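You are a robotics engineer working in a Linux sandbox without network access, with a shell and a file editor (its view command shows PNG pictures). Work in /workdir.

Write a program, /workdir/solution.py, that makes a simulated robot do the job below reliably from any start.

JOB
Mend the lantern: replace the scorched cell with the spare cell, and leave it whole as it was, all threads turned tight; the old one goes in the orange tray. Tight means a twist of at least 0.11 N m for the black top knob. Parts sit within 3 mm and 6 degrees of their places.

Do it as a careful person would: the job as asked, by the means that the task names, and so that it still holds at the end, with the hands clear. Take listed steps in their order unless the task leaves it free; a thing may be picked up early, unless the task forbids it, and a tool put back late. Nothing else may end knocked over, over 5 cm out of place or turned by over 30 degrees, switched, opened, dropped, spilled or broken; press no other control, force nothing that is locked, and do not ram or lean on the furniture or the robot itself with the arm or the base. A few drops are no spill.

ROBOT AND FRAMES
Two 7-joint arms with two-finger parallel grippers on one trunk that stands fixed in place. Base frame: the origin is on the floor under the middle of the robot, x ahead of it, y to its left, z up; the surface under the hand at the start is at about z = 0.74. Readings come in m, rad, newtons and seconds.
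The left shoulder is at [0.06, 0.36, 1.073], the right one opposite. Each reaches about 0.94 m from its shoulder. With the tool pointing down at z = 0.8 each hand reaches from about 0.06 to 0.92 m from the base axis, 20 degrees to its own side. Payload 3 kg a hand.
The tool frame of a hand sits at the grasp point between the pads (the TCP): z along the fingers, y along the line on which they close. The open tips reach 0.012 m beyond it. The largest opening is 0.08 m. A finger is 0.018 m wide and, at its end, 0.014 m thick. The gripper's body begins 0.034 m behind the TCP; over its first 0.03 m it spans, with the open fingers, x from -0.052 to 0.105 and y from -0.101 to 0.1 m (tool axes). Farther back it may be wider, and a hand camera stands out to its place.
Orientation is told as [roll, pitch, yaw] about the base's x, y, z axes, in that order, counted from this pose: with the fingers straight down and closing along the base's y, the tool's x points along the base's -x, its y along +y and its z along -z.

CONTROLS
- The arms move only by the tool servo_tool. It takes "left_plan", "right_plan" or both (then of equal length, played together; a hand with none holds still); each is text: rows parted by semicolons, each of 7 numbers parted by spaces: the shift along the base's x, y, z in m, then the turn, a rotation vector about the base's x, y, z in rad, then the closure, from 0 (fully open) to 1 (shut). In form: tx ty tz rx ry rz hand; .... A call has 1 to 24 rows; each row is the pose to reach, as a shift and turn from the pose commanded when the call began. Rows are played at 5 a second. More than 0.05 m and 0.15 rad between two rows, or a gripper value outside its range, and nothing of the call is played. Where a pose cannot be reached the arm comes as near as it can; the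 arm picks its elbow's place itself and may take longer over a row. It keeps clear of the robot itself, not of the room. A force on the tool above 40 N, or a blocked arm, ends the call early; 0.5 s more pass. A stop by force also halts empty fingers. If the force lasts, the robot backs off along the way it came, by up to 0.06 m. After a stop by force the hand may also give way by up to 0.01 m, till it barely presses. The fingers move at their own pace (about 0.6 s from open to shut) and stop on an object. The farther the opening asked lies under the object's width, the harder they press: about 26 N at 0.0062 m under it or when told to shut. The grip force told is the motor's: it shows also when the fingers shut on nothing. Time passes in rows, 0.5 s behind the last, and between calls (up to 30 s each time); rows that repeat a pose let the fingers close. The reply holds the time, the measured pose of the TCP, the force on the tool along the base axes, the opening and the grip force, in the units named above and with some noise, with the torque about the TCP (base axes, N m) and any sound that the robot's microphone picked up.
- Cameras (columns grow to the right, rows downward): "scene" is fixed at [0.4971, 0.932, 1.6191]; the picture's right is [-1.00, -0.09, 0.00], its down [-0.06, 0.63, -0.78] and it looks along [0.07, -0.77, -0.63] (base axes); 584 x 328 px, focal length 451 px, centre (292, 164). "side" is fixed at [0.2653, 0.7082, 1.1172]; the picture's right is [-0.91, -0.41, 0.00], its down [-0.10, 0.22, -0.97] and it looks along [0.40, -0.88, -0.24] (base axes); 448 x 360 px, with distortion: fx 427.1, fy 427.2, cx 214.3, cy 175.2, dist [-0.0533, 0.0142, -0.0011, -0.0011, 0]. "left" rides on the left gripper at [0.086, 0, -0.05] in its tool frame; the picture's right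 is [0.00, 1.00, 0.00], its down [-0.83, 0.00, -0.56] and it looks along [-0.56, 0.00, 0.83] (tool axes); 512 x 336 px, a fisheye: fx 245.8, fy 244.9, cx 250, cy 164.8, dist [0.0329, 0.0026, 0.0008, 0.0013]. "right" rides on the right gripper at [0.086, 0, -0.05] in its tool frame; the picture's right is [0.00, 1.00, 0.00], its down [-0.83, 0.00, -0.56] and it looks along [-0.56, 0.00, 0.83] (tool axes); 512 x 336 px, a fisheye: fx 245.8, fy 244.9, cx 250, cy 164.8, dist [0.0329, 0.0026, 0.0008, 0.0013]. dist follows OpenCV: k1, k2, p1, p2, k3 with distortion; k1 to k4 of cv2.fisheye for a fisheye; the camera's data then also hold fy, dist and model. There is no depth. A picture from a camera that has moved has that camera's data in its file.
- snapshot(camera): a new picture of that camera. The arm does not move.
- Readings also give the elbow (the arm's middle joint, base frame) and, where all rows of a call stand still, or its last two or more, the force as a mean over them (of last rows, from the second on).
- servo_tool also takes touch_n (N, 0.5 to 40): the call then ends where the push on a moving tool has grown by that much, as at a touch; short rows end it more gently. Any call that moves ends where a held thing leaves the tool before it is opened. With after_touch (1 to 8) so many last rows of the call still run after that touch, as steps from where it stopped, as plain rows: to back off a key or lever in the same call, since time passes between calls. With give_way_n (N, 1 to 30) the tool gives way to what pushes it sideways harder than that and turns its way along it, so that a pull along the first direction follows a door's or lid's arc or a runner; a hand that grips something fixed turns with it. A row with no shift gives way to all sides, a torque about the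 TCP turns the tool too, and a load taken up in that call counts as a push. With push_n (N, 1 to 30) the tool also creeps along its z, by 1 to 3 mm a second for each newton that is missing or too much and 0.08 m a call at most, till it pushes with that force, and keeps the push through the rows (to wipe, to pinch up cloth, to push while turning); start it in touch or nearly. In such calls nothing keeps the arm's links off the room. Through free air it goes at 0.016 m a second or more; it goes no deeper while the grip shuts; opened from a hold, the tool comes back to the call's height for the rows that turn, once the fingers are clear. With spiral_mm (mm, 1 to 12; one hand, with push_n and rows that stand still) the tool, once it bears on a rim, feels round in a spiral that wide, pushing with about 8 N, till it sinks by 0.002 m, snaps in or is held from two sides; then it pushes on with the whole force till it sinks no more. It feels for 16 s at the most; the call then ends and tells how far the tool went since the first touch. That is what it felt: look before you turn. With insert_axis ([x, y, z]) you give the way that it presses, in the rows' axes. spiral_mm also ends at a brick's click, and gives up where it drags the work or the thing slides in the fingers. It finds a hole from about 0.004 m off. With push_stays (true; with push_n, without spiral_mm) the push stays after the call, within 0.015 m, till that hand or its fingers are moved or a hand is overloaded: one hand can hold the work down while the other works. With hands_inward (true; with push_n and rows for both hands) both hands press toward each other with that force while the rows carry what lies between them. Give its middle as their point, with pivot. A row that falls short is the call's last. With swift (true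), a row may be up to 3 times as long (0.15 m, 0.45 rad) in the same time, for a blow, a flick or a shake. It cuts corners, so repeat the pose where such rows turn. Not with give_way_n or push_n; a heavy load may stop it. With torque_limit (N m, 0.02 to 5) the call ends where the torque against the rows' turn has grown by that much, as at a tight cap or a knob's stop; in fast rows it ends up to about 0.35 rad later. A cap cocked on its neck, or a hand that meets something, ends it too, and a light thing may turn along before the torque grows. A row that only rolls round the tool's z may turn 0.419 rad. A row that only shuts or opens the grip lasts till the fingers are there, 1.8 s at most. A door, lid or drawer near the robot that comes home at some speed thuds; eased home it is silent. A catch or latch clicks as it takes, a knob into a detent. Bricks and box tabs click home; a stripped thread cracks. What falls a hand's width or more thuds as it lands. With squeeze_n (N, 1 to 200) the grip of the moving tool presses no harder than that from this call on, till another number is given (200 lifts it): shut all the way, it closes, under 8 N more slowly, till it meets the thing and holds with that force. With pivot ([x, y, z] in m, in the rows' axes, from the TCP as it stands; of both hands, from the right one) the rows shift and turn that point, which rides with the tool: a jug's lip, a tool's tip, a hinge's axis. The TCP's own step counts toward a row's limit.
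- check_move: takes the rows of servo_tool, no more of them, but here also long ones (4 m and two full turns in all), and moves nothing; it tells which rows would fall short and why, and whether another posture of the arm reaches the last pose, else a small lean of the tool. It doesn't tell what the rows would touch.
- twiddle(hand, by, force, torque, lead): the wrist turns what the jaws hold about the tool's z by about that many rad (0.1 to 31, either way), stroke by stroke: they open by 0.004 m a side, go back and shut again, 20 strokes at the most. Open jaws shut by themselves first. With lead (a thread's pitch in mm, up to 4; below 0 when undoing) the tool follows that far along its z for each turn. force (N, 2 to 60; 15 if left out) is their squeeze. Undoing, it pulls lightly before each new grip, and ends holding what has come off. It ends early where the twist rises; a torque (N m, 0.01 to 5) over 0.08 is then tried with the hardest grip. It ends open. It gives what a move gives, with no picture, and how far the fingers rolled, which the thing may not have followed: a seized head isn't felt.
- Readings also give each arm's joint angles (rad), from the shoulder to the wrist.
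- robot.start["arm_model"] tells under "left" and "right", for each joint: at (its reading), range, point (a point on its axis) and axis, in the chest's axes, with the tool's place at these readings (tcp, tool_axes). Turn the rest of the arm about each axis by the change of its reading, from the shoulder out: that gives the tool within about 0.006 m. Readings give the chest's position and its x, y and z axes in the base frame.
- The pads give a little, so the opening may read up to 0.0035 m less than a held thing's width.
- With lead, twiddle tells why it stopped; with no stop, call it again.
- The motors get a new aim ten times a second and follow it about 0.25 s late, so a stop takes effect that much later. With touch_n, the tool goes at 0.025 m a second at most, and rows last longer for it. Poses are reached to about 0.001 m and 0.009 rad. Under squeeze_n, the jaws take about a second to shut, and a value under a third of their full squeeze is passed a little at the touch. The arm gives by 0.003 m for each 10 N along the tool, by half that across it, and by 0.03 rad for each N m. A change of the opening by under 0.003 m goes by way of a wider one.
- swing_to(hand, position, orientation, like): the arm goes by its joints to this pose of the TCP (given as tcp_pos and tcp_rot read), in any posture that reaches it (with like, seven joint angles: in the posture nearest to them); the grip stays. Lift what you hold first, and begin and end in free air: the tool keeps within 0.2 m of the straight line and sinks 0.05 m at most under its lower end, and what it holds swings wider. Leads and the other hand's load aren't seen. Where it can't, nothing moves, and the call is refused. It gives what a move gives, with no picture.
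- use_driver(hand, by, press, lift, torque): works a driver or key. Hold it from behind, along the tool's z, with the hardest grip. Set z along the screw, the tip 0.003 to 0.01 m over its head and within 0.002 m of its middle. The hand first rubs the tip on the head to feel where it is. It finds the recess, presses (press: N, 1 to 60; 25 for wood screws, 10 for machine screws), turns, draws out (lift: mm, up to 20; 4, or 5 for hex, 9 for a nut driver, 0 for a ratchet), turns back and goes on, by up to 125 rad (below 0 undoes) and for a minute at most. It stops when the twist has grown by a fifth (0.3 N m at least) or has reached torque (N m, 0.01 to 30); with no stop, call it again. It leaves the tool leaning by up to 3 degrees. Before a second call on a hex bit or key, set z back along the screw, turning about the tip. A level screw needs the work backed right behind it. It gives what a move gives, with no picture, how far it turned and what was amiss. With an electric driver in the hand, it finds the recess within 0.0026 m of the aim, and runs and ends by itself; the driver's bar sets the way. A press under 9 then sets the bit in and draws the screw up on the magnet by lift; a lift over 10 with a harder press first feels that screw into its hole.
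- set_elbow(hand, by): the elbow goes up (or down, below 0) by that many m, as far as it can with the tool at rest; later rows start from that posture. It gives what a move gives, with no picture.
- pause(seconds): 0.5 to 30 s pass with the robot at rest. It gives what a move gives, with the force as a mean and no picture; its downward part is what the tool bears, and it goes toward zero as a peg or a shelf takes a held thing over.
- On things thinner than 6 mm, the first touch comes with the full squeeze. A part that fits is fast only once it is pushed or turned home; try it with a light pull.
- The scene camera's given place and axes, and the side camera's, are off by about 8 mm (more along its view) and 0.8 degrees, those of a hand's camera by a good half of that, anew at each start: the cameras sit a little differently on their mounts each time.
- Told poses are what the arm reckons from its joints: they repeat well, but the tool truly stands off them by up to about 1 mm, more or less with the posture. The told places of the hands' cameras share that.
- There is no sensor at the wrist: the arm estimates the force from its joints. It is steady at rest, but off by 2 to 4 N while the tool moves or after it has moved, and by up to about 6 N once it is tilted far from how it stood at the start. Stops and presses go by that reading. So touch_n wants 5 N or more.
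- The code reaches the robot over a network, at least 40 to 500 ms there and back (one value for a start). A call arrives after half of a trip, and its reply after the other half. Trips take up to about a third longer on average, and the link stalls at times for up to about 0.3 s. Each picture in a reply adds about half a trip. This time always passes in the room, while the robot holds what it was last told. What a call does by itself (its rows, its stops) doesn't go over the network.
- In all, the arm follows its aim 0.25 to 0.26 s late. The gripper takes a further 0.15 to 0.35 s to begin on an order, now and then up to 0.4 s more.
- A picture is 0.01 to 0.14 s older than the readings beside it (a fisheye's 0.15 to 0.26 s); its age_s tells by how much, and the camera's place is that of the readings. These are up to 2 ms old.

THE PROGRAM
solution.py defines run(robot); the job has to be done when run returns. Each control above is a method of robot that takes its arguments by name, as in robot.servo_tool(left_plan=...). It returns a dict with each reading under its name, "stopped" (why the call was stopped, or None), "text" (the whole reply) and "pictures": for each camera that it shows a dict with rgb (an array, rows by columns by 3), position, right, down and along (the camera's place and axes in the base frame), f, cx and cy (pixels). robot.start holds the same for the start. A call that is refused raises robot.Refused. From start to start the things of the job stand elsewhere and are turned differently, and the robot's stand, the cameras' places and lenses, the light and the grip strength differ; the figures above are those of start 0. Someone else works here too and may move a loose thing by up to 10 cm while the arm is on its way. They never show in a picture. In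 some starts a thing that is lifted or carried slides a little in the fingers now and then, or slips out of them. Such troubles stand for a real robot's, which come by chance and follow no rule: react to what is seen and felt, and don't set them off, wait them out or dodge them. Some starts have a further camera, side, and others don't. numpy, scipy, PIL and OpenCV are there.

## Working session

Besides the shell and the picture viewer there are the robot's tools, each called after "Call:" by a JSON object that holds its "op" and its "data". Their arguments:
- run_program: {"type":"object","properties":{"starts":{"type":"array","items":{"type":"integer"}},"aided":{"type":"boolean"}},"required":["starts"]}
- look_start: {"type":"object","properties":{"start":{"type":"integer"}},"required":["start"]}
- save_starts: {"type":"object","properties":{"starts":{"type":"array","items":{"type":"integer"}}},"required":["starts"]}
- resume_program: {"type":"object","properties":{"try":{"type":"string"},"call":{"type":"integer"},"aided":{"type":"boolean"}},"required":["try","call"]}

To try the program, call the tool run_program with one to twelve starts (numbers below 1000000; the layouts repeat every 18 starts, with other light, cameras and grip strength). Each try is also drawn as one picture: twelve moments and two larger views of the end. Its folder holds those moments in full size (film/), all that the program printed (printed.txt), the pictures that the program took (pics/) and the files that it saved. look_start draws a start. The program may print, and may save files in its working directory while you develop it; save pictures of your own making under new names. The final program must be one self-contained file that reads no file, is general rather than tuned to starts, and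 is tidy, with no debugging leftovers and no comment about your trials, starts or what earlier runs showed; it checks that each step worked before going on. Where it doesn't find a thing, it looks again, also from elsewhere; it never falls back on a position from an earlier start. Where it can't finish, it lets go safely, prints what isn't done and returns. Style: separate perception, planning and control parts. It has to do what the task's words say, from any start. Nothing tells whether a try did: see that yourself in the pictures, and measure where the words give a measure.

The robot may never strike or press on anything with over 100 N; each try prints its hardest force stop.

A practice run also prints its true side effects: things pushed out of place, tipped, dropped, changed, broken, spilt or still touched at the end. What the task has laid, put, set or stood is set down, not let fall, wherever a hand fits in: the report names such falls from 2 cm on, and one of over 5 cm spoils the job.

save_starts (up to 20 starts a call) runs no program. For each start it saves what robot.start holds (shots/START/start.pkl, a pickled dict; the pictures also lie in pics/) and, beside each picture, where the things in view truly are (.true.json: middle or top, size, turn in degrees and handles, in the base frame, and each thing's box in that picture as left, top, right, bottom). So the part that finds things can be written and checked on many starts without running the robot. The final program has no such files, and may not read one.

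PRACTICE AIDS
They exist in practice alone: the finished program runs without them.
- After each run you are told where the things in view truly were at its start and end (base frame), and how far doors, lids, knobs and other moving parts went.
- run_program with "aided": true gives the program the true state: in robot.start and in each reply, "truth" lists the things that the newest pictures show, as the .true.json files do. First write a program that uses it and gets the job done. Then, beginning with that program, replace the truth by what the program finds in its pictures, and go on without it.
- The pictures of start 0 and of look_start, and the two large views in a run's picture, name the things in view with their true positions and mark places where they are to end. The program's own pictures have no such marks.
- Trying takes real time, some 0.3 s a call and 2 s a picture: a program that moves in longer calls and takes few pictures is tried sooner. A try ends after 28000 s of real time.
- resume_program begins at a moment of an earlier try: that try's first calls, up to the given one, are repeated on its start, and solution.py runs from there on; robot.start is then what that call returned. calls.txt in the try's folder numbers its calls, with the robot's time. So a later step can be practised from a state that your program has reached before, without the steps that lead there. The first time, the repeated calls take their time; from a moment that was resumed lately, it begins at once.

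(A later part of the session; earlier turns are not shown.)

```bash
cd /workdir; cat src/d_planning.py
```

```text
# ======================================================================================
# Planning
# ======================================================================================

SHOULDERS = {'right': np.array([0.06, -0.36, 1.073]), 'left': np.array([0.06, 0.36, 1.073])}
HOMES = {'right': Stance(np.array([0.42, -0.44, 1.1]), 0.0), 'left': Stance(np.array([0.42, 0.44, 1.1]), 0.0)}
UPPER_ARM, FOREARM, FOREARM_KINK = 0.327, 0.393, 0.21
REACH = 0.712  # of the wrist joint, from the shoulder
ROLL_RANGE = 2.7  # either way from the middle of the last joint's range
BEND_RANGE = 0.65  # of the fingers above the line of the forearm
LEANS = math.radians(-50), math.radians(40)  # beyond these the gripper's body meets the table
CRUISE = TABLE + 0.165  # above all the things
CARRY = TABLE + 0.04  # a part is carried this low, where nothing is in its way
PARKING_SPOTS = np.array([(x, y, TABLE) for y in np.arange(-0.56, 0.3, 0.02) for x in np.arange(0.48, 0.8, 0.02)])
MARGIN = 0.015
GAP = 0.008  # under a held part, before it is lowered by feel
DRAW = 0.04  # how far a cell is drawn from the rod, over its sleeve
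STROKE = 3.9
TIGHTENING_STROKE = 1.35


def other_side(side):
    return 'left' if side == 'right' else 'right'


def azimuth(side, point):
    return bearing(point - SHOULDERS[side])


def middle_yaw(side, point):
    """The yaw at which a hand over the point has its last joint in the middle of its range."""
    return azimuth(side, point) + (math.pi / 4 if side == 'right' else -math.pi / 4)


def easy_yaw(side, point, lean):
    """A yaw at which a hand over the point leans that far with ease; the wrist bends most freely sideways."""
    return azimuth(side, point) + (abs(lean) > 0.3) * (np.sign(SHOULDERS[side][1]) + math.pi * (lean < 0))


def unwound(side, stance):
    middle = middle_yaw(side, stance.position)
    return stance._replace(yaw=middle + wrap(stance.yaw - middle))


def wrist(side, stance):
    along = stance.pose[:3, 2]
    behind = stance.position - 0.207 * along
    inward = SHOULDERS[side] - behind
    return behind + 0.088 * unit(inward - along * (inward @ along))


def slack(side, stance):
    """How much farther the arm could reach."""
    return REACH - np.linalg.norm(wrist(side, stance) - SHOULDERS[side])


def roll_slack(side, stance):
    """How much farther the last joint could turn."""
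    return ROLL_RANGE - abs(wrap(stance.yaw - middle_yaw(side, stance.position)))


def strain(side, stance):
    """How far the fingers point above the line of the forearm; the wrist bends only a little that way."""
    span = wrist(side, stance) - SHOULDERS[side]
    length = np.linalg.norm(span)
    spread = math.acos(min(1, (length ** 2 + FOREARM ** 2 - UPPER_ARM ** 2) / (2 * length * FOREARM)))
    slope = math.asin(span[2] / length) - spread - FOREARM_KINK
    return stance.pose[:3, 2] @ (math.cos(slope) * UP - math.sin(slope) * heading(bearing(span)))


def leeway(side, stance):
    """How far the arm keeps from its limits of reach, roll and bend, as a length; more than a margin is no gain."""
    return min(MARGIN, slack(side, stance), 0.1 * roll_slack(side, stance), 0.1 * (BEND_RANGE - strain(side, stance)))


def within_reach(side, stance):
    while slack(side, stance) < 0.01:
        stance = stance.shifted(-0.005 * heading(azimuth(side, stance.position)))
    return stance


def at_ease(side, stance):
    """A stance in reach that leans so little that the wrist keeps clear of being straight, where it may flip over."""
    stance = within_reach(side, stance)
    while strain(side, stance) > -0.15 and abs(stance.lean) > 0.05:
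        stance = stance._replace(lean=0.8 * stance.lean)
    return stance


def looking_at(side, point, turn, lean, distance):
    """A stance whose camera faces the point; the turn counts from the arm's own direction."""
    stance = Stance(point, azimuth(side, point) + turn, lean)
    return unwound(side, within_reach(side, stance.shifted(-stance.pose[:3, :3] @ (CAMERA + distance * GAZE))))


def upright_lean(part, hand=None):
    """The lean at which the hand that holds a part, or would hold it from that pose, has it upright."""
    local = part.local if hand is None else inverse(hand) @ part.pose
    return math.atan2(-local[0, 2], -local[2, 2])


def can_stand(part, hand=None):
    """Tells whether that hand can turn the part near enough to upright."""
    lean = upright_lean(part, hand)
    return abs(lean - np.clip(lean, *LEANS)) < part.righting_tilt


def nearest(stances, stance):
    return min(stances, key=lambda other: np.linalg.norm(other.pose - stance.pose))


class Hull:
    """The room that a hand takes up, with its forearm and with what it holds."""

    def __init__(self, side, width, load=None):
        self.side = side
        self.pieces = [(np.eye(4), gripper_solids(width) + wrist_solids())]
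        if load:
            self.pieces.append((load.local, load.solids))
        self.skin = np.vstack([carry(local, solid.skin(0.01 if isinstance(solid, Cylinder) else 1))
                               for local, solids in self.pieces for solid in solids])

    def gaps(self, stance, points):
        """The distance of each point from it."""
        joint = wrist(self.side, stance)
        forearm = SHOULDERS[self.side] - joint
        share = np.clip((points - joint) @ forearm / (forearm @ forearm), 0, 1)
        gaps = [np.linalg.norm(points - joint - share[..., None] * forearm, axis=-1) - 0.07]
        for local, solids in self.pieces:
            inside = carry(inverse(stance.pose @ local), points)
            gaps += [solid.distance(inside) for solid in solids]
        return np.min(gaps, axis=0)

    def clearance(self, stance, points):
        close = np.linalg.norm(points - stance.position, axis=1) < 0.35
        return self.gaps(stance, points[close]).min(initial=1.0)

    def lowered_to(self, stance, floor):
        """The stance at the height where the hull's lowest point is on a floor."""
        return stance.shifted((floor - carry(stance.pose, self.skin)[:, 2].min()) * UP)


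class Planner:
    """Chooses stances and routes from what is known of the scene; its lists have the best stance first."""

    def __init__(self, scene):
        self.scene = scene

    def obstacles(self, ignored=()):
        roots = [thing for thing in self.scene.loose if thing not in ignored]
        points = [carry(thing.pose, thing.skin) for thing in self.scene.things if any(map(thing.rides_on, roots))]
        return np.vstack(points + [self.scene.map.points if self.scene.map else np.zeros((0, 3))])

    def ranked(self, hull, options, ignored=()):
        """Of (stance, drawback) pairs, the stances that are in reach and touch nothing."""
        points, scored = self.obstacles(ignored), []
        for stance, drawback in options:
            stance = unwound(hull.side, stance)
            if slack(hull.side, stance) > 0 and roll_slack(hull.side, stance) > 0:
                clearance = hull.clearance(stance, points)
                drawback += 0.2 * max(0, strain(hull.side, stance)) ** 2
                if clearance > 0.002:
                    scored.append((drawback - min(clearance, 0.03), stance))
        return [stance for _, stance in sorted(scored, key=lambda option: option[0])]

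    def route(self, hull, start, goal, floor):
        """Stances from over the start to over the goal that keep above a floor and clear of all things."""
        points = self.obstacles()
        first = start.at_height(goal.position[2]) if floor < CRUISE else start
        path = [start] + [at_ease(hull.side, step) for step in [first] + first.steps_to(goal, 0.03)] + [goal]
        heights = []
        for stance in path:
            height = max(stance.position[2], hull.lowered_to(stance, floor).position[2])
            while hull.clearance(stance.at_height(height), points) < MARGIN and height < 1.1:
                height += 0.005
            heights.append(height)
        return [stance.at_height(height) for stance, height in zip(path, ndimage.maximum_filter1d(heights, 3))]

    # ---- where to look from

    @staticmethod
    def surveys(side):
        outward = np.sign(SHOULDERS[side][1])
        return [Stance(np.array([0.56, outward * y, 1.1]), 0.0, -0.25) for y in (0.35, 0.0)]

    def lookouts(self, side, point):
        """Stances that show the table round a point from several sides, and then all of it."""
        point = np.array([*point[:2], TABLE + 0.03])
        return [looking_at(side, point, turn, lean, 0.27)
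                for turn, lean in ((0, -0.15), (1.3, 0), (-1.3, 0), (math.pi, -0.3))] + self.surveys(side)

    def calibration_views(self, side):
        top = self.scene.foot.position + ROD_TOP * UP
        slanted = [looking_at(side, top - 0.06 * UP, turn, lean, 0.2)
                   for turn, lean in ((-1.4, 0), (-0.2, -0.35), (0.9, 0.2), (1.8, -0.1))]
        return slanted + [within_reach(side, Stance(top, middle_yaw(side, top) + turn)) for turn in (2, 0, -2)]

    # ---- which arm

    def lantern_side(self):
        highest = Stance(self.scene.foot.position + (ROD_TOP + MARGIN + self.scene.hood.grip_height) * UP, 0)
        return 'right' if slack('right', highest) > 0 else 'left'

    def slot_side(self, slot, side):
        """The arm that has more leeway at a cell's slot; the given one if both have enough."""
        stances = self.slot_stances(slot)
        return max(side, other_side(side), key=lambda each: min(leeway(each, stance) for stance in stances))

    def seater(self, part):
        """The arm that puts a part into the lantern."""
        return self.slot_side(part.seat, self.lantern_side()) if part.lean else self.lantern_side()

    def tray_side(self):
        return 'right' if slack('right', self.tray_stance('right')) > 0.005 else 'left'

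    def tray_stance(self, side):
        """About how a hand stands when it lays a cell in the tray."""
        outward = azimuth(side, self.scene.tray.position)
        return Stance(self.scene.tray.position + 0.03 * UP - 0.018 * heading(outward), outward + math.pi, -CELL_LEAN)

    # ---- taking

    def opening(self, part):
        cramped = part.lean and self.scene.seated(part) or not part.upright
        width = part.width_at(part.grip_point if part.upright else part.middle)
        return min(0.08, width + (0.014 if cramped else 0.024))

    @staticmethod
    def standing_grasp(part, base, yaw, axis=UP):
        return Stance(base + part.grip_height * axis - (0.003 if part.lean else 0) * heading(yaw), yaw, part.lean)

    @staticmethod
    def righting_grasp(part, spot, yaw):
        """About how a hand takes a part that lies with its top toward that yaw, so as to stand it up."""
        return Stance(spot + (part.grip_height - part.height / 2) * heading(yaw) + 0.02 * UP, yaw, LEANS[0])

    def slot_yaw(self, slot):
        """A hand comes at a cell's slot from outside, facing the rod."""
        return self.scene.foot.yaw + bearing(slot) + math.pi

    def slot_stances(self, slot):
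        """About how a hand stands when it holds a cell in a slot, and when it has drawn it out."""
        cell = self.scene.spare
        grasp = self.standing_grasp(cell, carry(self.scene.foot.pose, slot), self.slot_yaw(slot))
        return grasp, grasp.shifted(cell.entry * UP - DRAW * heading(grasp.yaw))

    def grasps(self, side, part, ignored=()):
        hull = Hull(side, self.opening(part))
        turns = np.radians(np.arange(-180, 180, 15))
        natural = azimuth(side, part.position)
        if part.lean and self.scene.seated(part):
            options = [(self.standing_grasp(part, part.position, self.slot_yaw(part.seat)), 0)]
        elif part.upright:  # without its own lean it has to be set down and taken again
            options = [(self.standing_grasp(part, part.position, natural + turn, part.axis)._replace(lean=lean),
                        0.005 * abs(turn) + 0.028 * (lean != part.lean)) for turn in turns for lean in (0, CELL_LEAN)]
        elif part.upside_down:
            options = [(Stance(part.position - 0.004 * UP, natural + turn, CELL_LEAN), 0.005 * abs(turn))
                       for turn in turns]
        else:  # the more the hand leans over its top end, the nearer to upright it can turn it
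            options = [(Stance(part.grip_point - back * part.axis, bearing(part.axis) + flip, lean),
                        0.02 * lean * math.cos(flip) + back)
                       for back in np.arange(0, part.grip_height - 0.01, 0.04) for flip in (0, math.pi)
                       for lean in np.radians((-50, -25, 0, 20, 35)) if back == 0 or lean * math.cos(flip) >= 0]
        own = carry(part.pose, part.skin)
        if part is not self.scene.old:
            options = [(stance, drawback + 0.03 * (not can_stand(part, stance.pose))) for stance, drawback in options]
        options = [(stance.at_height(max(stance.position[2], hull.lowered_to(stance, TABLE + 0.002).position[2])),
                    drawback + 0.05 * abs(stance.pose[:3, 1] @ part.axis)) for stance, drawback in options]
        return self.ranked(hull, [option for option in options if hull.clearance(option[0], own) > 0.001],
                           (part.parent or part, *ignored))

    def taker(self, part, side, ignored=()):
        """The arm that can take a part, that one if possible; None if neither can."""
        if part.lean and self.scene.seated(part):
            side = self.slot_side(part.seat, side)
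        return next((each for each in (side, other_side(side)) if self.grasps(each, part, ignored)), None)

    def blocker(self, part):
        """The nearest part that can be taken away, if other parts keep the hands from this one; else None."""
        others = [other for other in self.scene.strewn if other is not part and self.taker(other, 'right')]
        if not self.taker(part, 'right', self.scene.strewn):
            return None
        return min(others, key=lambda other: other.distance(part.middle), default=None)

    # ---- setting down

    @staticmethod
    def setting(hull, part, spot, yaw, lean):
        """The stance that brings a held part down on a surface, with its middle over a spot."""
        stance = Stance(spot, yaw, lean)
        middle = carry(stance.pose @ part.local, part.height / 2 * UP)
        return hull.lowered_to(stance.shifted(spot - middle), spot[2])

    def reserved(self):
        """The hulls and stances for which later steps need room."""
        scene, foot = self.scene, self.scene.foot
        side = self.lantern_side()
        needs = [(side, Stance(foot.position + 0.1 * UP, azimuth(side, foot.position)))]
        for part in scene.strewn:
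            needs += [(side, grasp) for grasp in (self.grasps(side, part) or self.grasps(side, part, scene.strewn))[:1]]
        if scene.old.parent is not scene.tray:
            needs.append((self.tray_side(), self.tray_stance(self.tray_side())))
        if not scene.seated(scene.spare):
            for slot in SLOTS if scene.spare.seat is None else [scene.spare.seat]:
                sides = {self.slot_side(slot, each) for each in (side, self.tray_side())}
                needs += [(each, stance) for each in sides for stance in self.slot_stances(slot)
                          if slack(each, stance) > 0]
        return [(Hull(each, 0.07), stance) for each, stance in needs]

    def parkings(self, side, part, taker):
        """Stances that set a held part down out of the way, where the taker can reach it."""
        stands, way = can_stand(part), np.sign(upright_lean(part))
        lean = np.clip(upright_lean(part) - (0 if stands else way * part.fallen_tilt), *LEANS)
        radius = max(np.abs(part.skin[:, 0]).max(), 0 if stands else part.height / 2)
        spots = PARKING_SPOTS[self.scene.map.room_at(PARKING_SPOTS) > radius + 0.03]
        columns = spots[:, None] + Cylinder(HIDDEN, radius, 0, part.height).skin(0.025)
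        gaps = np.min([hull.gaps(stance, columns).min(axis=1) for hull, stance in self.reserved()], axis=0)
        hull, takers_hull = Hull(side, 2 * radius + 0.024, part), Hull(taker, 2 * radius + 0.024)
        points, options = self.obstacles(), []
        for spot, gap in zip(spots, gaps):
            if stands:
                grasp = self.standing_grasp(part, spot, easy_yaw(taker, spot, part.lean))
                yaw = easy_yaw(side, spot, lean)
            else:  # it is laid so that the taker can stand it up
                grasp = self.righting_grasp(part, spot, easy_yaw(taker, spot, LEANS[0]))
                yaw = grasp.yaw + math.pi * (way < 0)
            if 0.05 < slack(taker, grasp) < 0.33:
                gap = min(gap, takers_hull.clearance(grasp, points))
                detour = abs(np.linalg.norm(spot - self.scene.foot.position) - 0.17)
                options.append((self.setting(hull, part, spot, yaw, lean), 0.05 * detour + max(0, 0.03 - gap)))
        return self.ranked(hull, options)

    def layings(self, side, cell):
        """Stances that lay a held cell in the tray."""
        tray, hull, options = self.scene.tray, Hull(side, 0.03, cell), []
        outward = azimuth(side, tray.position)
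        for lean, turn, inward in itertools.product(np.radians(np.arange(-40, 36, 5)),
                                                    np.radians(np.arange(0, 360, 20)), (0, 0.012)):
            steepness = abs(abs(upright_lean(cell) - lean) - math.pi / 2)
            if steepness < 0.55:
                spot = tray.position + TRAY_FLOOR * UP - inward * heading(outward)
                options.append((self.setting(hull, cell, spot, outward + turn, lean), 0.02 * steepness + 0.2 * inward))
        return self.ranked(hull, options)

    def seatings(self, side, part):
        """Stances that hold a part in its seat, if possible turned the way it was."""
        foot, lean = self.scene.foot, upright_lean(part)
        if part.lean:
            yaws = [self.slot_yaw(part.seat)]
        elif part is self.scene.knob:
            yaws = [middle_yaw(side, foot.position) + 0.5]
        else:
            own_yaw = bearing((Stance(foot.position, 0, lean).pose @ part.local)[:3, 0])
            yaws = [foot.yaw - own_yaw, azimuth(side, foot.position)]
        options = []
        for rank, yaw in enumerate(yaws):
            stance = Stance(carry(foot.pose, part.seat), yaw, lean)
            options.append((stance.shifted(-stance.pose[:3, :3] @ part.local[:3, 3]), 0.02 * rank))
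        return self.ranked(Hull(side, 0.03), options, [foot])

    def intruders(self, side, part):
        """The parts that lie where the leaning hand has to be when it puts a cell in."""
        if not part.lean:
            return []
        hull, grasp = Hull(side, 0.03), self.slot_stances(part.seat)[0]
        return [other for other in self.scene.strewn
                if other is not part and hull.clearance(grasp, carry(other.pose, other.skin)) < GAP / 2]

    def way_out(self, side, part, stance):
        """Stances by which a part leaves its seat; a cell is then drawn away from the rod, if there is room."""
        free = stance.shifted((part.entry + GAP) * UP)
        drawn = free.shifted(-DRAW * heading(stance.yaw))
        roomy = Hull(side, 0.03).clearance(drawn, self.obstacles([self.scene.foot])) > GAP
        return [free, drawn] if part.lean and roomy else [free]

    def entrances(self, side, part):
        return [self.way_out(side, part, seating)[-1] for seating in self.seatings(side, part)]

    # ---- turning the knob

    def stroke_start(self, side, way):
        return middle_yaw(side, self.scene.foot.position) - way * STROKE / 2

    def tightening_start(self, side):
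        """A yaw from which the camera has the lantern's handle in view for a whole stroke."""
        foot = self.scene.foot
        starts = middle_yaw(side, foot.position) + np.array([-1.0, 0.7, 2.4])
        return min(starts, key=lambda start: abs(wrap(start - TIGHTENING_STROKE / 2 - foot.yaw)))
```

```bash
cd /workdir; sed -n 1,300p src/e_control.py
```

```text
# ======================================================================================
# Control
# ======================================================================================

ROWS = 23  # in one call, before the repeated last one
LEG = 7  # rows of a flight, after which the elbow is checked
HOVER = 0.05
TOUCH = 6  # N
LOOSE = 2.3  # turned this far from tight, the knob runs freely
LIGHT_PRESS, FIRM_PRESS = 0.003, 0.0055  # the arm gives 0.0003 m for each newton
PULL = 0.005
ATTEMPTS = 8
ELBOW_ROOM = 0.46  # sideways from the robot's middle
HOPS = 0.0012 * np.array([(0, 0, 0), (1, 0, 0), (-1, 0, 0), (0, 1, 0), (0, -1, 0)])


class Mishap(Exception):
    """A step has gone wrong; it may be tried again."""


class Arm:
    """One arm, with its readings, its camera and what it holds."""

    def __init__(self, robot, side):
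        self.robot, self.side = robot, side
        self.hand = Thing('hand', [])
        self.load = None
        self.mount = None  # of the camera, once it is calibrated
        self.closure = 0.0
        self.read(robot.start)

    def read(self, reply):
        position = np.array(reply[self.side + '_tcp_pos'], float)
        axes = Rotation.from_euler('xyz', reply[self.side + '_tcp_rot']).as_matrix() @ FINGERS_DOWN
        self.hand.put(frame(position, axes))
        self.stance = unwound(self.side, Stance(position, bearing(axes[:, 1]) - math.pi / 2, math.asin(-axes[2, 0])))
        self.width = reply[self.side + '_width']
        self.twist = reply[self.side + '_ft_torque'][2]
        self.elbow = reply[self.side + '_elbow']

    @property
    def hull(self):
        return Hull(self.side, self.width, self.load)

    def look(self):
        picture = self.robot.snapshot(camera=self.side)['pictures'][self.side]
        gripper = Thing('gripper', gripper_solids(self.width))
        gripper.put(self.hand.pose)
        return View(picture, gripper, np.zeros(6) if self.mount is None else self.mount)

    def send(self, tool, rows, **limits):
        plan = '; '.join(' '.join(f'{value:.5f}' for value in (*row, self.closure)) for row in rows)
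        try:
            return tool(**{self.side + '_plan': plan}, **limits)
        except self.robot.Refused as refusal:
            raise Mishap(f'a move was refused: {refusal}') from refusal

    def play(self, rows, **limits):
        """Plays rows of a shift and a turn, and tells whether one of the limits ended them."""
        reply = self.send(self.robot.servo_tool, rows, **limits)
        self.read(reply)
        stopped = reply['stopped'] or ''
        if self.load and (self.width < 0.008 or 'left the tool' in stopped):
            lost, self.load = self.load, None
            lost.forget()
            raise Mishap(f'the {lost.name} has slipped out of the fingers')
        if stopped and not limits:
            raise Mishap(stopped)
        return bool(stopped)

    def rows_through(self, stances):
        rows, turn = [], np.zeros(3)
        for stance in stances:
            short = Rotation.from_matrix(stance.pose[:3, :3] @ self.hand.pose[:3, :3].T).as_rotvec()
            turn = min(short, short - math.tau * unit(short), key=lambda way: np.linalg.norm(way - turn))
            rows.append([*(stance.position - self.stance.position), *turn])
        return rows

    def steps_along(self, path, stride):
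        return [step for start, goal in zip([self.stance] + path, path) for step in start.steps_to(goal, stride)]

    def reaches(self, path):
        steps = self.steps_along(path, 0.03)
        chosen = np.unique(np.linspace(0, len(steps) - 1, ROWS + 1).round().astype(int))
        reply = self.send(self.robot.check_move, self.rows_through([steps[i] for i in chosen]))
        return 'fall short' not in reply['text']

    def follow(self, path, stride=0.015):
        steps = self.steps_along(path, stride)
        for first in range(0, len(steps), ROWS):
            leg = steps[first:first + ROWS]
            self.play(self.rows_through(leg + leg[-1:]))
            if np.linalg.norm(self.stance.position - leg[-1].position) > 0.008:
                raise Mishap(f'the {self.side} arm has fallen short')

    def tuck_elbow(self):
        """Raises the elbow if it has swung out toward the room, or has stayed aside without need."""
        outward = heading(azimuth(self.side, wrist(self.side, self.stance)))
        aside = abs(np.cross(outward, self.elbow - SHOULDERS[self.side])[2])
        if abs(self.elbow[1]) > ELBOW_ROOM or (aside > 0.1 and strain(self.side, self.stance) < 0):
            with suppress(self.robot.Refused):
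                self.read(self.robot.set_elbow(hand=self.side, by=0.15))

    def fly(self, path):
        """Follows a path through free air, in legs that are too short for the elbow to swing far."""
        steps = self.steps_along(path, 0.03)
        for first in range(0, len(steps), LEG):
            self.tuck_elbow()
            self.follow(steps[first:first + LEG], 0.03)
        self.tuck_elbow()

    def settle(self, goal):
        """Goes to a stance close by, exactly; what counts is the underside of its load."""
        point = self.load.local[:3, 3] if self.load else np.zeros(3)
        self.follow([goal])
        for _ in range(3):
            error = carry(goal.pose, point) - carry(self.hand.pose, point)
            if np.linalg.norm(error[:2]) < 0.0004 and abs(error[2]) < 0.001:
                break
            self.play([[*error, 0, 0, 0]])

    def rise(self, distance):
        self.follow([self.stance.shifted(distance * UP)])

    def lower(self, height):
        """Goes straight down to a height, and tells whether it touched something on the way."""
        depth = self.stance.position[2] - height
        legs = math.ceil(depth / (ROWS * 0.003))
        for _ in range(legs):
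            shifts = np.linspace(0, depth / legs, math.ceil(depth / legs / 0.003) + 1)[1:]
            if self.play([[0, 0, -shift, 0, 0, 0] for shift in (*shifts, shifts[-1])], touch_n=TOUCH):
                return True
        return False

    def roll(self, angle, press=0.0, rise=0.0):
        """Turns about the upright tool, pressed down by so much meanwhile, and ends so much higher."""
        angles = np.linspace(0, angle, math.ceil(abs(angle) / 0.4) + 1)
        self.play([[0, 0, -press, 0, 0, each] for each in angles] + [[0, 0, rise, 0, 0, angle]])

    def open(self, opening):
        self.closure = 1 - min(opening, 0.08) / 0.08
        self.play([np.zeros(6)])

    def grip(self, part):
        self.open(0)
        if not -0.005 < self.width - part.width_at(self.stance.position) < 0.003:
            raise Mishap(f'the fingers have missed the {part.name}')

    def take(self, part):
        """Notes that the part in the fingers now goes with the hand, square to them and midway between them."""
        local = inverse(self.hand.pose) @ part.pose
        local = nudge(np.r_[0, 0, 0, local[1, 2] * np.cross((0, 1, 0), local[:3, 2])]) @ local
        local[1, 3] = 0
        part.attach(self.hand, local)
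        self.load = part

    def release(self):
        self.load = None
        if self.closure == 1:
            self.open(max(0.03, self.width + 0.012))


class Mender:
    """Does the job step by step, with one arm at work at a time."""

    def __init__(self, robot):
        self.arms = {side: Arm(robot, side) for side in SHOULDERS}
        self.arm = self.arms['left']
        self.scene = Scene()
        self.planner = Planner(self.scene)
        self.undone = 0.0  # how far the knob is turned from tight
        self.strayed = np.zeros(4)  # how far the work has shifted and turned the lantern

    def steps(self):
        scene = self.scene
        return [('find the things', self.survey),
                ('take the knob off', partial(self.take_off, scene.knob)),
                ('take the hood off', partial(self.take_off, scene.hood)),
                ('take the lamp deck off', partial(self.take_off, scene.deck)),
                ('tell which cell is scorched', self.identify),
                ('lay the scorched cell in the tray', self.dispose),
                ('put the spare cell in', partial(self.put_in, scene.spare)),
                ('put the lamp deck back', partial(self.put_in, scene.deck)),
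                ('put the hood back', partial(self.put_in, scene.hood)),
                ('screw the knob tight', self.screw_on),
                ('leave the lantern as it stood', self.straighten),
                ('check the work', self.inspect)]

    def attempt(self, step):
        """Tries a step until it works, each time with an empty hand; tells whether it did."""
        for _ in range(ATTEMPTS):
            try:
                self.empty_hand()
                step()
                return True
            except Mishap as mishap:
                print(f'Trouble: {mishap}.')
        return False

    def empty_hand(self):
        if self.arm.load:
            self.park(self.arm.load, self.arm.side)
        self.arm.release()

    def retire(self):
        """Lets go of what is still held, and takes the hand away."""
        with suppress(Mishap):
            self.empty_hand()
        with suppress(Mishap):
            for _ in range(3):
                floor = self.arm.hull.lowered_to(self.arm.stance, TABLE).position[2]
                if self.arm.load and self.arm.stance.position[2] > floor + 0.002:
                    self.arm.lower(floor)
            self.arm.release()
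            self.arm.rise(HOVER)
            self.travel(HOMES[self.arm.side])

    # ---- moving

    def route(self, goal, floor):
        return self.planner.route(self.arm.hull, self.arm.stance, goal, floor)

    def travel(self, goal, floor=CRUISE):
        """Brings the hand over a stance, as near to it as is safe."""
        self.arm.fly(self.route(goal, floor))

    def use(self, side):
        if side != self.arm.side:
            self.travel(HOMES[self.arm.side])
            self.arm = self.arms[side]

    def approach(self, goals, floor):
        """Brings the hand over the first goal that it can reach, with that goal in view, and returns it."""
        for goal in goals[:30]:
            path = self.route(goal._replace(lean=min(goal.lean, 0.3)), floor)
            if self.arm.reaches(path + [path[-1]._replace(lean=goal.lean), goal]):
                self.arm.fly(path)
                return goal
        raise Mishap(f'the {self.arm.side} arm has no way there')

    def close_in(self, plan, thing, gap=None, opening=None):
        """Brings the hand over the best stance of a plan, and returns that stance.

        It looks at the thing on arrival and, if a gap is given, again from that close.
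        """
        floor = CARRY if self.arm.load else CRUISE
        for _ in range(4):
            goal = self.approach(plan(), floor)
            if not self.check(thing):
                continue
            goal = nearest(plan() or [goal], goal)
            if opening:
                self.arm.open(opening)
            self.travel(goal, floor)
            if gap is None:
                return goal
            if not self.arm.lower(goal.position[2] + gap) and self.check(thing):
                return nearest(plan() or [goal], goal)
        raise Mishap('things are not where they were seen')

    # ---- looking

    def views_from(self, stances):
        for stance in stances:
            path = self.route(stance, CRUISE)
            if self.arm.reaches(path):
                self.arm.fly(path)
                yield self.arm.look()

    def check(self, thing):
        """Measures all that is in view, and tells whether it is where it was; a missing thing is searched for."""
        before = {other: other.middle for other in self.scene.loose}
        view = self.arm.look()
        if self.arm.load:
            fit_held(view, self.scene.things, self.arm.load)
        self.scene.refresh(view)
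        if thing and not self.scene.confirm(view, thing):
            self.search(thing)
            return False
        return all(np.linalg.norm(other.middle - was) < 0.012 for other, was in before.items())

    def search(self, thing):
        scene, views = self.scene, []
        near = thing.middle if thing.known else self.arm.stance.position
        for side in [self.arm.side] if self.arm.load else [self.arm.side, other_side(self.arm.side)]:
            self.use(side)
            for view in self.views_from(self.planner.lookouts(side, near)):
                scene.refresh(view)
                views.append(view)
                if scene.trace(views[-4:], thing) if thing in scene.parts else scene.spot(view, thing):
                    return
        raise Mishap(f'the {thing.name} is not to be seen')

    def locate(self, thing):
        for each in (self.scene.foot, thing):
            if not each.known:
                self.search(each)

    def calibrate(self):
        """Finds the true mount of the working arm's camera, and returns the views that it took."""
```

```bash
cd /workdir; sed -n 300,600p src/e_control.py
```

```text
        """Finds the true mount of the working arm's camera, and returns the views that it took."""
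        scene = self.scene
        views = list(self.views_from(self.planner.calibration_views(self.arm.side)))
        mount = calibrate(views, scene.things, scene.foot) if len(views) > 3 else None
        if mount is None or sum(likeness(view, scene.things, scene.foot) < SURE for view in views) > 1:
            self.search(scene.foot)
            raise Mishap('the views of the lantern do not agree')
        self.arm.mount = mount
        return views

    def survey(self):
        scene = self.scene
        self.use('right')
        views = list(self.views_from(self.planner.surveys('right')))
        if not any(scene.spot(view, scene.foot) for view in views):
            self.search(scene.foot)
        self.use('right')
        scene.map = TableMap(views, scene.things)
        close_views = self.calibrate()
        for view in views:
            view.remount(self.arm.mount)
        views += close_views
        for thing in (scene.tray, scene.spare):
            if not any(scene.spot(view, thing) for view in views):
                self.search(thing)
        scene.map = TableMap(views, scene.things)

    def identify(self):
        scene = self.scene
        for view in self.views_from(self.planner.lookouts(self.arm.side, scene.foot.position)):
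            if scene.spot(view, scene.foot) and scene.identify(view):
                return
        raise Mishap('no cell looks scorched')

    # ---- taking and setting down

    def reach_round(self, part):
        """Brings the open fingers round a part."""
        if self.arm.mount is None:
            self.calibrate()
        plan = partial(self.planner.grasps, self.arm.side, part)
        grasp = self.close_in(plan, part, HOVER, self.planner.opening(part))
        self.arm.settle(grasp.shifted(HOVER * UP))
        self.arm.lower(grasp.position[2])
        if self.arm.stance.position[2] > grasp.position[2] + 0.004:
            raise Mishap(f'the fingers have met something over the {part.name}')
        self.arm.settle(grasp)

    def pick(self, part):
        """Lifts a part, and tells whether it has the grip that puts it into the lantern."""
        self.reach_round(part)
        stood, seated = part.upright, self.scene.seated(part)
        if seated and part is self.scene.knob:
            self.unscrew()
        else:
            self.arm.grip(part)
            self.arm.take(part)
        if seated:
            self.arm.follow(self.planner.way_out(self.arm.side, part, self.arm.stance))
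        self.arm.follow(self.route(self.arm.stance, CARRY)[-1:])
        self.check(None)
        return stood and abs(upright_lean(part) - part.lean) < 0.08

    def fetch(self, part, side, proper):
        """Ends with the part in that hand and, if asked, in its proper grip; it may be set down on the way."""
        for _ in range(5):
            self.locate(part)
            taker = self.planner.taker(part, side)
            if taker is None:
                self.clear_way(part)
                continue
            self.use(taker)
            if (self.pick(part) or not proper) and taker == side:
                return
            self.park(part, side)
        raise Mishap(f'the {part.name} is hard to get hold of')

    def clear_way(self, part):
        blocker = self.planner.blocker(part)
        if blocker is None:
            self.search(part)
            raise Mishap(f'no hand can get at the {part.name}')
        self.set_aside(blocker)

    def set_down(self, part, goal):
        """Lowers the held part from over a stance until it bears, lets go, and looks how it has come to rest."""
        self.arm.lower(goal.position[2] - GAP)
        if self.arm.stance.position[2] > goal.position[2] + 0.012:
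            raise Mishap(f'something is in the way of the {part.name}')
        part.put(come_to_rest(part))
        self.arm.release()
        self.arm.rise(HOVER)
        self.check(part)

    def park(self, part, taker):
        self.set_down(part, self.close_in(partial(self.planner.parkings, self.arm.side, part, taker), None))

    def set_aside(self, part):
        side = self.planner.lantern_side()
        self.fetch(part, side, proper=False)
        self.park(part, side)

    def take_off(self, part):
        self.locate(part)
        if self.scene.seated(part):
            self.set_aside(part)
        if self.scene.seated(part):
            raise Mishap(f'the {part.name} is still on the lantern')

    def dispose(self):
        scene, cell = self.scene, self.scene.old
        self.locate(cell)
        if not scene.in_tray(cell):
            self.fetch(cell, self.planner.tray_side(), proper=False)
            self.set_down(cell, self.close_in(partial(self.planner.layings, self.arm.side, cell), scene.tray))
        if not scene.in_tray(cell):
            raise Mishap('the scorched cell has missed the tray')
        cell.put(cell.pose, scene.tray)

    # ---- putting together

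    def insert(self, part, rise=0.0):
        """Brings a part down to so much over its seat, feeling for the way where it meets a rim; it stays held."""
        foot, side = self.scene.foot, self.planner.seater(part)
        for intruder in self.planner.intruders(side, part):
            self.set_aside(intruder)
        self.fetch(part, side, proper=True)
        self.close_in(partial(self.planner.entrances, side, part), foot, 0)
        plan, height = partial(self.planner.seatings, side, part), part.entry + GAP
        for hop in HOPS:
            self.arm.settle(nearest(plan(), self.arm.stance).shifted(height * UP))
            if not self.check(foot):
                raise Mishap('things are not where they were seen')
            seating = nearest(plan(), self.arm.stance)
            self.arm.settle(seating.shifted(hop + height * UP))
            self.arm.lower(seating.position[2] - GAP)
            height = self.arm.stance.position[2] - seating.position[2]
            if abs(height - rise) < 0.004:
                self.arm.load = None
                self.scene.seat(part, rise)
                return
            height += 0.005
        raise Mishap(f'the {part.name} does not go home')

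    def put_in(self, part):
        self.locate(part)
        if not self.scene.seated(part):
            self.insert(part)
            self.arm.release()
            self.arm.rise(HOVER)
            self.check(part)
        if not self.scene.seated(part):
            raise Mishap(f'the {part.name} has not stayed in its seat')

    # ---- turning the knob

    def note_turn(self, angle):
        self.undone += angle
        self.scene.seat(self.scene.knob, THREAD_LEAD * np.clip(self.undone, 0, THREAD_ANGLE))

    def watch_lantern(self):
        """Measures the lantern under the hand, and returns how far it has turned."""
        foot = self.scene.foot
        position, yaw = foot.position, foot.yaw
        if not self.scene.confirm(self.arm.look(), foot):
            foot.forget()
            raise Mishap('the lantern is not where it was seen')
        turn = wrap(foot.yaw - yaw)
        self.strayed += [*(foot.position - position), turn]
        self.note_turn(-turn)
        return turn

    def grip_knob(self, yaw):
        """Takes a new grip of the knob at a yaw, centred by a view before and after the hand has rolled there."""
        arm, knob = self.arm, self.scene.knob
        if np.linalg.norm(arm.stance.position - knob.grip_point) > 0.006:
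            self.reach_round(knob)
        arm.release()
        self.watch_lantern()
        first = knob.grip_point
        arm.roll(yaw - arm.stance.yaw)
        self.watch_lantern()
        arm.settle(Stance((first + knob.grip_point) / 2, yaw))
        try:
            arm.grip(knob)
        except Mishap:
            knob.forget()
            raise

    def stroke(self, angle, press):
        self.arm.roll(angle, press, THREAD_LEAD * angle)
        self.note_turn(angle)

    def comes_off(self):
        """Tries the knob with a short pull; if the lantern does not come along, the knob stays in the hand."""
        arm, knob = self.arm, self.scene.knob
        arm.take(knob)
        arm.rise(PULL)
        if not self.scene.hangs(arm.look(), PULL):
            return True
        arm.load = None
        self.note_turn(0)
        arm.rise(-PULL)
        return False

    def unscrew(self):
        for _ in range(20):
            self.grip_knob(self.planner.stroke_start(self.arm.side, 1))
            if self.undone < LOOSE:
                self.stroke(LOOSE / 2, FIRM_PRESS)
            else:
                self.stroke(STROKE, LIGHT_PRESS)
            if self.undone > THREAD_ANGLE + 1 and self.comes_off():
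                return
        raise Mishap('the knob does not come off')

    def screw_on(self):
        knob = self.scene.knob
        self.locate(knob)
        if not self.scene.seated(knob):
            self.insert(knob, THREAD_LEAD * THREAD_ANGLE)
            self.undone = THREAD_ANGLE
            self.stroke(-3.0, 0)
        for _ in range(12):
            if self.undone > LOOSE + 0.5:
                self.grip_knob(self.planner.stroke_start(self.arm.side, -1))
                self.stroke(-min(STROKE, self.undone - LOOSE), LIGHT_PRESS)
        if not self.tighten():
            self.arm.release()
            self.set_aside(knob)
            raise Mishap('the knob has not found its thread')
        self.arm.release()

    def tighten(self):
        """Turns the knob in small steps, pressing the lantern on the table, and tells whether it became tight."""
        gauge = TwistGauge()
        for _ in range(8):
            self.grip_knob(self.planner.tightening_start(self.arm.side))
            self.arm.rise(-FIRM_PRESS)
            try:
                for _ in range(round(TIGHTENING_STROKE / NOTCH)):
                    self.stroke(-NOTCH, 0)
                    gauge.add(self.arm.twist, -self.watch_lantern())
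                    if gauge.tight:
                        print(f'The knob is tight: it took about {gauge.twist():.2f} N m.')
                        return True
            finally:
                self.arm.rise(FIRM_PRESS)
        return False

    def straighten(self):
        """Brings the lantern back, lifted by its knob, if the work has shifted or turned it."""
        arm, foot = self.arm, self.scene.foot
        self.locate(self.scene.knob)
        for _ in range(4):
            shift, turn = -self.strayed[:3] * (1, 1, 0), np.clip(-self.strayed[3], -1, 1)
            if np.linalg.norm(shift) < 0.01 and abs(turn) < math.radians(6):
                return
            self.grip_knob(self.planner.tightening_start(arm.side) - TIGHTENING_STROKE / 2)
            arm.rise(PULL)
            arm.follow([Stance(arm.stance.position + shift, arm.stance.yaw + turn)])
            arm.rise(-PULL)
            foot.put(frame(foot.position + shift, turned(foot.yaw + turn)))
            self.strayed += [*shift, turn]
            arm.release()
            self.watch_lantern()
        raise Mishap('the lantern does not go back to its place')

    def inspect(self):
        scene = self.scene
        self.search(scene.hood)
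        self.search(scene.knob)
        if not (scene.seated(scene.hood) and scene.seated(scene.knob)):
            raise Mishap('the lantern is not whole')
        self.use(self.planner.tray_side())
        self.search(scene.old)
        self.dispose()


def run(robot):
    mender = Mender(robot)
    steps = mender.steps()
    while steps and mender.attempt(steps[0][1]):
        steps.pop(0)
    mender.retire()
    print('Not done: ' + '; '.join(name for name, _ in steps) + '.' if steps else 'The lantern is mended.')
```

```bash
cd /workdir; cat dev/hooks.py; cat build.py; cat dev/t18.py; cat dev/verify.py; ls; ls tries 2>/dev/null | tail -30
```

```text
# ---------------- development hooks ----------------
import pickle as _pk, time as _tm, traceback as _tb, builtins as _bi
_LOG=open('log.txt','w'); _D=dict(t=0,n=0,calls=0,depth=0,truth={},seen={},m=None)
_NAME=dict(knob='black top knob',hood='lantern hood',deck='white lamp deck',old='scorched cell',spare='spare cell',tray='orange tray',foot='green lantern foot')
def log(*a): _LOG.write('t%.0f c%d %s%s\n'%(_D['t'],_D['calls'],' '*_D['depth'],' '.join(map(str,a)))); _LOG.flush()
def print(*a): log('PRINT',*a); _bi.print('t%.0f'%_D['t'],*a)
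def _fmt(a):
    if isinstance(a,Stance): return 'S(%.4f %.4f %.4f y%.0f l%.0f)'%(*a.position,math.degrees(a.yaw),math.degrees(a.lean))
    if isinstance(a,Thing): return a.name
    if isinstance(a,(float,np.floating)): return '%.4f'%a
    if isinstance(a,list): return '[%d: %s]'%(len(a),_fmt(a[0]) if a else '')
    if isinstance(a,partial): return a.func.__name__
    if isinstance(a,View): return 'view'
    return str(a)[:60]
class _Robot:
    def __init__(s,r): s.r=r; s.start=r.start; s.Refused=r.Refused; s.learn(r.start)
    def learn(s,o):
        _D['t']=o.get('t',_D['t'])
        if 'truth' in o and o.get('pictures'):
            t=o['truth']; t=t['things'] if isinstance(t,dict) else t
            _D['seen']={a['name']:a for a in t}; _D['truth'].update(_D['seen'])
    def __getattr__(s,n):
        def call(**k):
            _D['calls']+=1
            if _D['calls']>2500: raise RuntimeError('too many calls')
            o=getattr(s.r,n)(**k); s.learn(o)
            if n=='snapshot': _D['pic']=o['pictures'][k['camera']]
            if n=='servo_tool':
                side='right' if 'right_plan' in k else 'left'; _D['F']=o[side+'_wrist_force']
                snd=[l for l in o['text'].split('\n') if any(w in l for w in('sound','heard','thud','click','crack','out of reach'))]
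                q=o[side+'_joint angles']; e=o[side+'_elbow']
                _D['qmax']=np.maximum(_D.get('qmax',0),np.abs(np.r_[q,e[1]]))
                if np.abs(o[side+'_wrist_force']).max()>12 and not any(x in [f.name for f in _tb.extract_stack()] for x in('stroke','tighten')): log('  FORCE',o[side+'_wrist_force'],o[side+'_tcp_pos'],[f.name for f in _tb.extract_stack() if f.name not in('g','call')][-6:])
                if abs(e[1])>.53 or abs(q[4])>1.9 or max(abs(q[0]),abs(q[2]))>2: log('  ELBOW',e,q,o[side+'_tcp_pos'],o[side+'_tcp_rot'])
                if o['stopped'] or snd: log('  !',(o['stopped'] or '')[:70],[x[:120] for x in snd],o[side+'_tcp_pos'],o[side+'_wrist_force'])
            if n=='check_move' and 'fall short' in o['text']: log('  check_move',o['text'][:160].replace('\n',' '))
            return o
        return call
def _errors():
    S=_D['m'].scene; out=[]
    for k,name in _NAME.items():
        a=_D['seen'].get(name); t=getattr(S,k)
        if a is None or not t.known or t.parent is S.foot: continue
        c=np.array(a['centre'],float)
        if k=='foot':
            y=math.radians(a['yaw']); e=(t.position-c-.026*heading(y))[:2]; out.append('foot%s y%.0f/%.0f'%((e*1e3).round(1),math.degrees(wrap(t.yaw-y)),a['yaw']))
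        elif k=='tray': out.append('tray%s'%((t.position-c)[:2]*1e3).round(0))
        else: out.append('%s%s%s%s'%(k,'*' if t.parent is not None and t.parent.name=='hand' else '',((t.middle-c)*1e3).round(1),' tilt%.0f/%s'%(math.degrees(math.acos(min(1,t.axis[2]))),a.get('tilt')) if a.get('tilt',0)>2 or t.axis[2]<.999 else ''))
    return ' '.join(out).replace('[ ','[').replace('  ',' ')
def _rel():
    k,f=_D['seen'].get(_NAME['knob']),_D['seen'].get(_NAME['foot'])
    return k and f and '%.0f'%((k['yaw']-f['yaw'])%360)
def _wrap(cls,name,enter=True,after=None):
    f=getattr(cls,name)
    def g(self,*a,**k):
        if enter: log(name,*map(_fmt,a))
        _D['depth']+=enter; t0=_tm.process_time()
        try: r=f(self,*a,**k)
        finally: _D['depth']-=enter
        if after: log(name,*map(_fmt,a),'->',_fmt(r),after(self),'cpu%.1f'%(_tm.process_time()-t0))
        return r
    setattr(cls,name,g)
for _n in('survey','take_off','identify','dispose','put_in','screw_on','straighten','inspect','search','park','pick','insert','unscrew','tighten','clear_way','retire','calibrate'): _wrap(Mender,_n)
_wrap(Mender,'check',False,lambda m:_errors())
_wrap(Mender,'watch_lantern',False,lambda m:'undone%.2f Tz%.2f F%s '%(m.undone,m.arm.twist,_D.get('F'))+'rel%s '%_rel()+_errors())
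_wrap(Mender,'search',False,lambda m:_errors())
_wrap(Mender,'survey',False,lambda m:'mount%s '%(m.arm.mount*1e3).round(1)+_errors())
_wrap(Mender,'comes_off',False,lambda m:'')
_wrap(Mender,'approach',False,lambda m:_fmt(m.arm.stance))
_wrap(Arm,'lower',False,lambda a:_fmt(a.stance))
_wrap(Arm,'grip',False,lambda a:'w%.4f'%a.width)
_look=Arm.look
def _look2(self):
    v=_look(self); _D['n']+=1; S=_D['m'].scene
    state={k:(None if not getattr(S,k).known else getattr(S,k).pose,getattr(S,k).parent and getattr(S,k).parent.name) for k in _NAME}
    _pk.dump((_D['pic'],dict(side=self.side,pos=self.hand.position,axes=self.hand.pose[:3,:3],width=self.width,mount=self.mount,state=state,seat=S.old.seat,all=dict(_D['truth']),seen=list(_D['seen']))),open('p%03d_v.pkl'%_D['n'],'wb'))
    log('  look p%03d'%_D['n'],self.side,_fmt(self.stance))
    return v
Arm.look=_look2
_fh=fit_held
def fit_held(view,things,part):
    b=part.local[:3,3].copy(); ok=_fh(view,things,part); log('  fit_held',ok,((part.local[:3,3]-b)*1e3).round(1),'lean%.1f'%math.degrees(upright_lean(part))); return ok
_init=Mender.__init__
def _init2(self,robot): _D['m']=self; _init(self,robot)
Mender.__init__=_init2
_run=run
def run(robot):
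    try: _run(_Robot(robot))
    except Exception: log(_tb.format_exc()); _bi.print(_tb.format_exc()[-700:])
    log('QMAX',_D['qmax'].round(2))
    if _D['m'].scene.map: _pk.dump(vars(_D['m'].scene.map),open('map.pkl','wb'))
import sys
parts=[open('/workdir/src/%s.py'%n).read().strip('\n') for n in('a_geometry','b_models','c_perception','d_planning','e_control')]
text='\n\n\n'.join(parts)+'\n'
for extra in sys.argv[1:]: text+='\n\n'+open('/workdir/dev/%s.py'%extra).read()
open('/workdir/solution.py','w').write(text)
compile(text,'solution.py','exec'); print(len(text.split('\n')),'lines')
# Monte Carlo: how many regrasps does a dropped part need?
from t15 import *
def fetch(P,S,part,side='right'):
    out=[]
    for n in range(6):
        t=P.taker(part,side)
        if t is None: return out+['NOTAKER']
        g=P.grasps(t,part)[0]; stood=part.upright; h=hold(S,part,g)
        out.append('%s%.0f'%(t[0],math.degrees(g.lean)))
        if stood and abs(upright_lean(part)-part.lean)<.08 and t==side: return out
        k=P.parkings(t,part,side)
        if not k: return out+['NOPARK']
        h.put(k[0].pose); part.put(come_to_rest(part))
    return out+['LOOP']
C=collections.Counter(); rng=np.random.default_rng(2); done=set()
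for r in RUNS:
    L=int(r.split('start')[1])%18
    if L in done or r not in M6: continue
    done.add(L); mp,S=get_map(r); S.map=mp; P=Planner(S); side=P.lantern_side()
    for p in(S.knob,S.hood,S.deck): park(P,S,p,side)
    S.cells=S.cells_in(SLOTS[:2],good_cell_solids); S.old.seat=S.spare.seat=SLOTS[2]; S.old.put(frame(S.tray.position),S.tray)
    res=[]
    for k in range(3):
        drop(S,P,S.spare,rng,.05,.14); o=fetch(P,S,S.spare); res.append(o); C['spare',len(o),o[-1] if o[-1].isupper() else '']+=1
    S.seat(S.spare); 
    for k in range(1):
        drop(S,P,S.deck,rng,.07,.14); o=fetch(P,S,S.deck); res.append(o); C['deck',len(o),o[-1] if o[-1].isupper() else '']+=1
    S.seat(S.deck)
    for k in range(3):
        drop(S,P,S.hood,rng,.08,.16); o=fetch(P,S,S.hood); res.append(o); C['hood',len(o),o[-1] if o[-1].isupper() else '']+=1
    print(L,' | '.join(' '.join(o) for o in res),flush=True)
print(sorted(C.items()))
# close-ups of the lantern during reassembly, from the pictures of a clean run
from scene import *
import json,glob
from PIL import Image
def views(run):
    for f in sorted(glob.glob('/workdir/runs/%s/pics/*_right.png'%run))[1:]:
        p=json.load(open(f[:-3]+'json')); p['rgb']=np.array(Image.open(f).convert('RGB'))
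        h=Thing('hand',[]); h.put(frame()); yield int(f.split('/')[-1][:3]),p,h
def crop(v,p,c,tag):
    px=v.project(c); r=int(.085/np.linalg.norm(c-v.pose[:3,3])*250)
    im=cv2.getRectSubPix(p['rgb'],(2*r,2*r),tuple(map(float,px))); im=cv2.resize((255*(im/255.)**.7).astype(np.uint8),(210,210),interpolation=cv2.INTER_CUBIC)
    cv2.putText(im,tag,(2,14),0,.45,(255,255,0),1); return im
def check(run,xy):
    base=np.array([*xy,TABLE]); rows=[]
    for n,p,h in views(run):
        v=View(p,h,np.zeros(6)); px=v.project(base+.06*UP)
        if not v.contains(px,40): continue
        d=np.linalg.norm(base+.06*UP-v.pose[:3,3]); r=int(.035/d*250)
        box=lambda col:cv2.getRectSubPix(v.colours[col],(2*r,2*r),tuple(map(float,px))).mean()
        rows.append((n,box(RED),box(PURPLE),box(WHITE),crop(v,p,base+.06*UP,'%s #%d'%(run.split('start')[1],n))))
    late=[r for r in rows if r[0]>.5*rows[-1][0]]
    three=max(late,key=lambda r:r[1]*min(r[2],.05))
    deck=[r for r in late if r[2]>.02 and r[0]>three[0]]
    return [three[-1],(deck or [three])[-1][-1],rows[-1][-1]]
if __name__=='__main__':
    XY={10:(.669,-.226),11:(.667,-.029),12:(.646,-.167),13:(.751,-.033),14:(.681,-.166),15:(.62,-.258),16:(.672,-.324),17:(.715,-.199),0:(.546,-.113),1:(.803,-.159),2:(.706,-.14),3:(.704,-.159),4:(.683,-.156),5:(.7,-.11),6:(.673,-.04),7:(.75,-.12),8:(.77,-.21),9:(.805,-.161)}
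    runs=sorted(os.path.basename(d) for d in glob.glob('/workdir/runs/%s_*'%sys.argv[1]))
    save('verify%s.png'%sys.argv[1],[im for r in runs for im in check(r,XY[int(r.split('start')[1])%18])],6)
build.py
crop.py
dev
ls_truth.py
mont.py
pics
pr.sh
runs
shots
solution.py
solution_032.py
solution_035.py
solution_037.py
src
src_021
src_024
src_026
src_032
src_035
src_037
src_old
start0
topng.py
v
```

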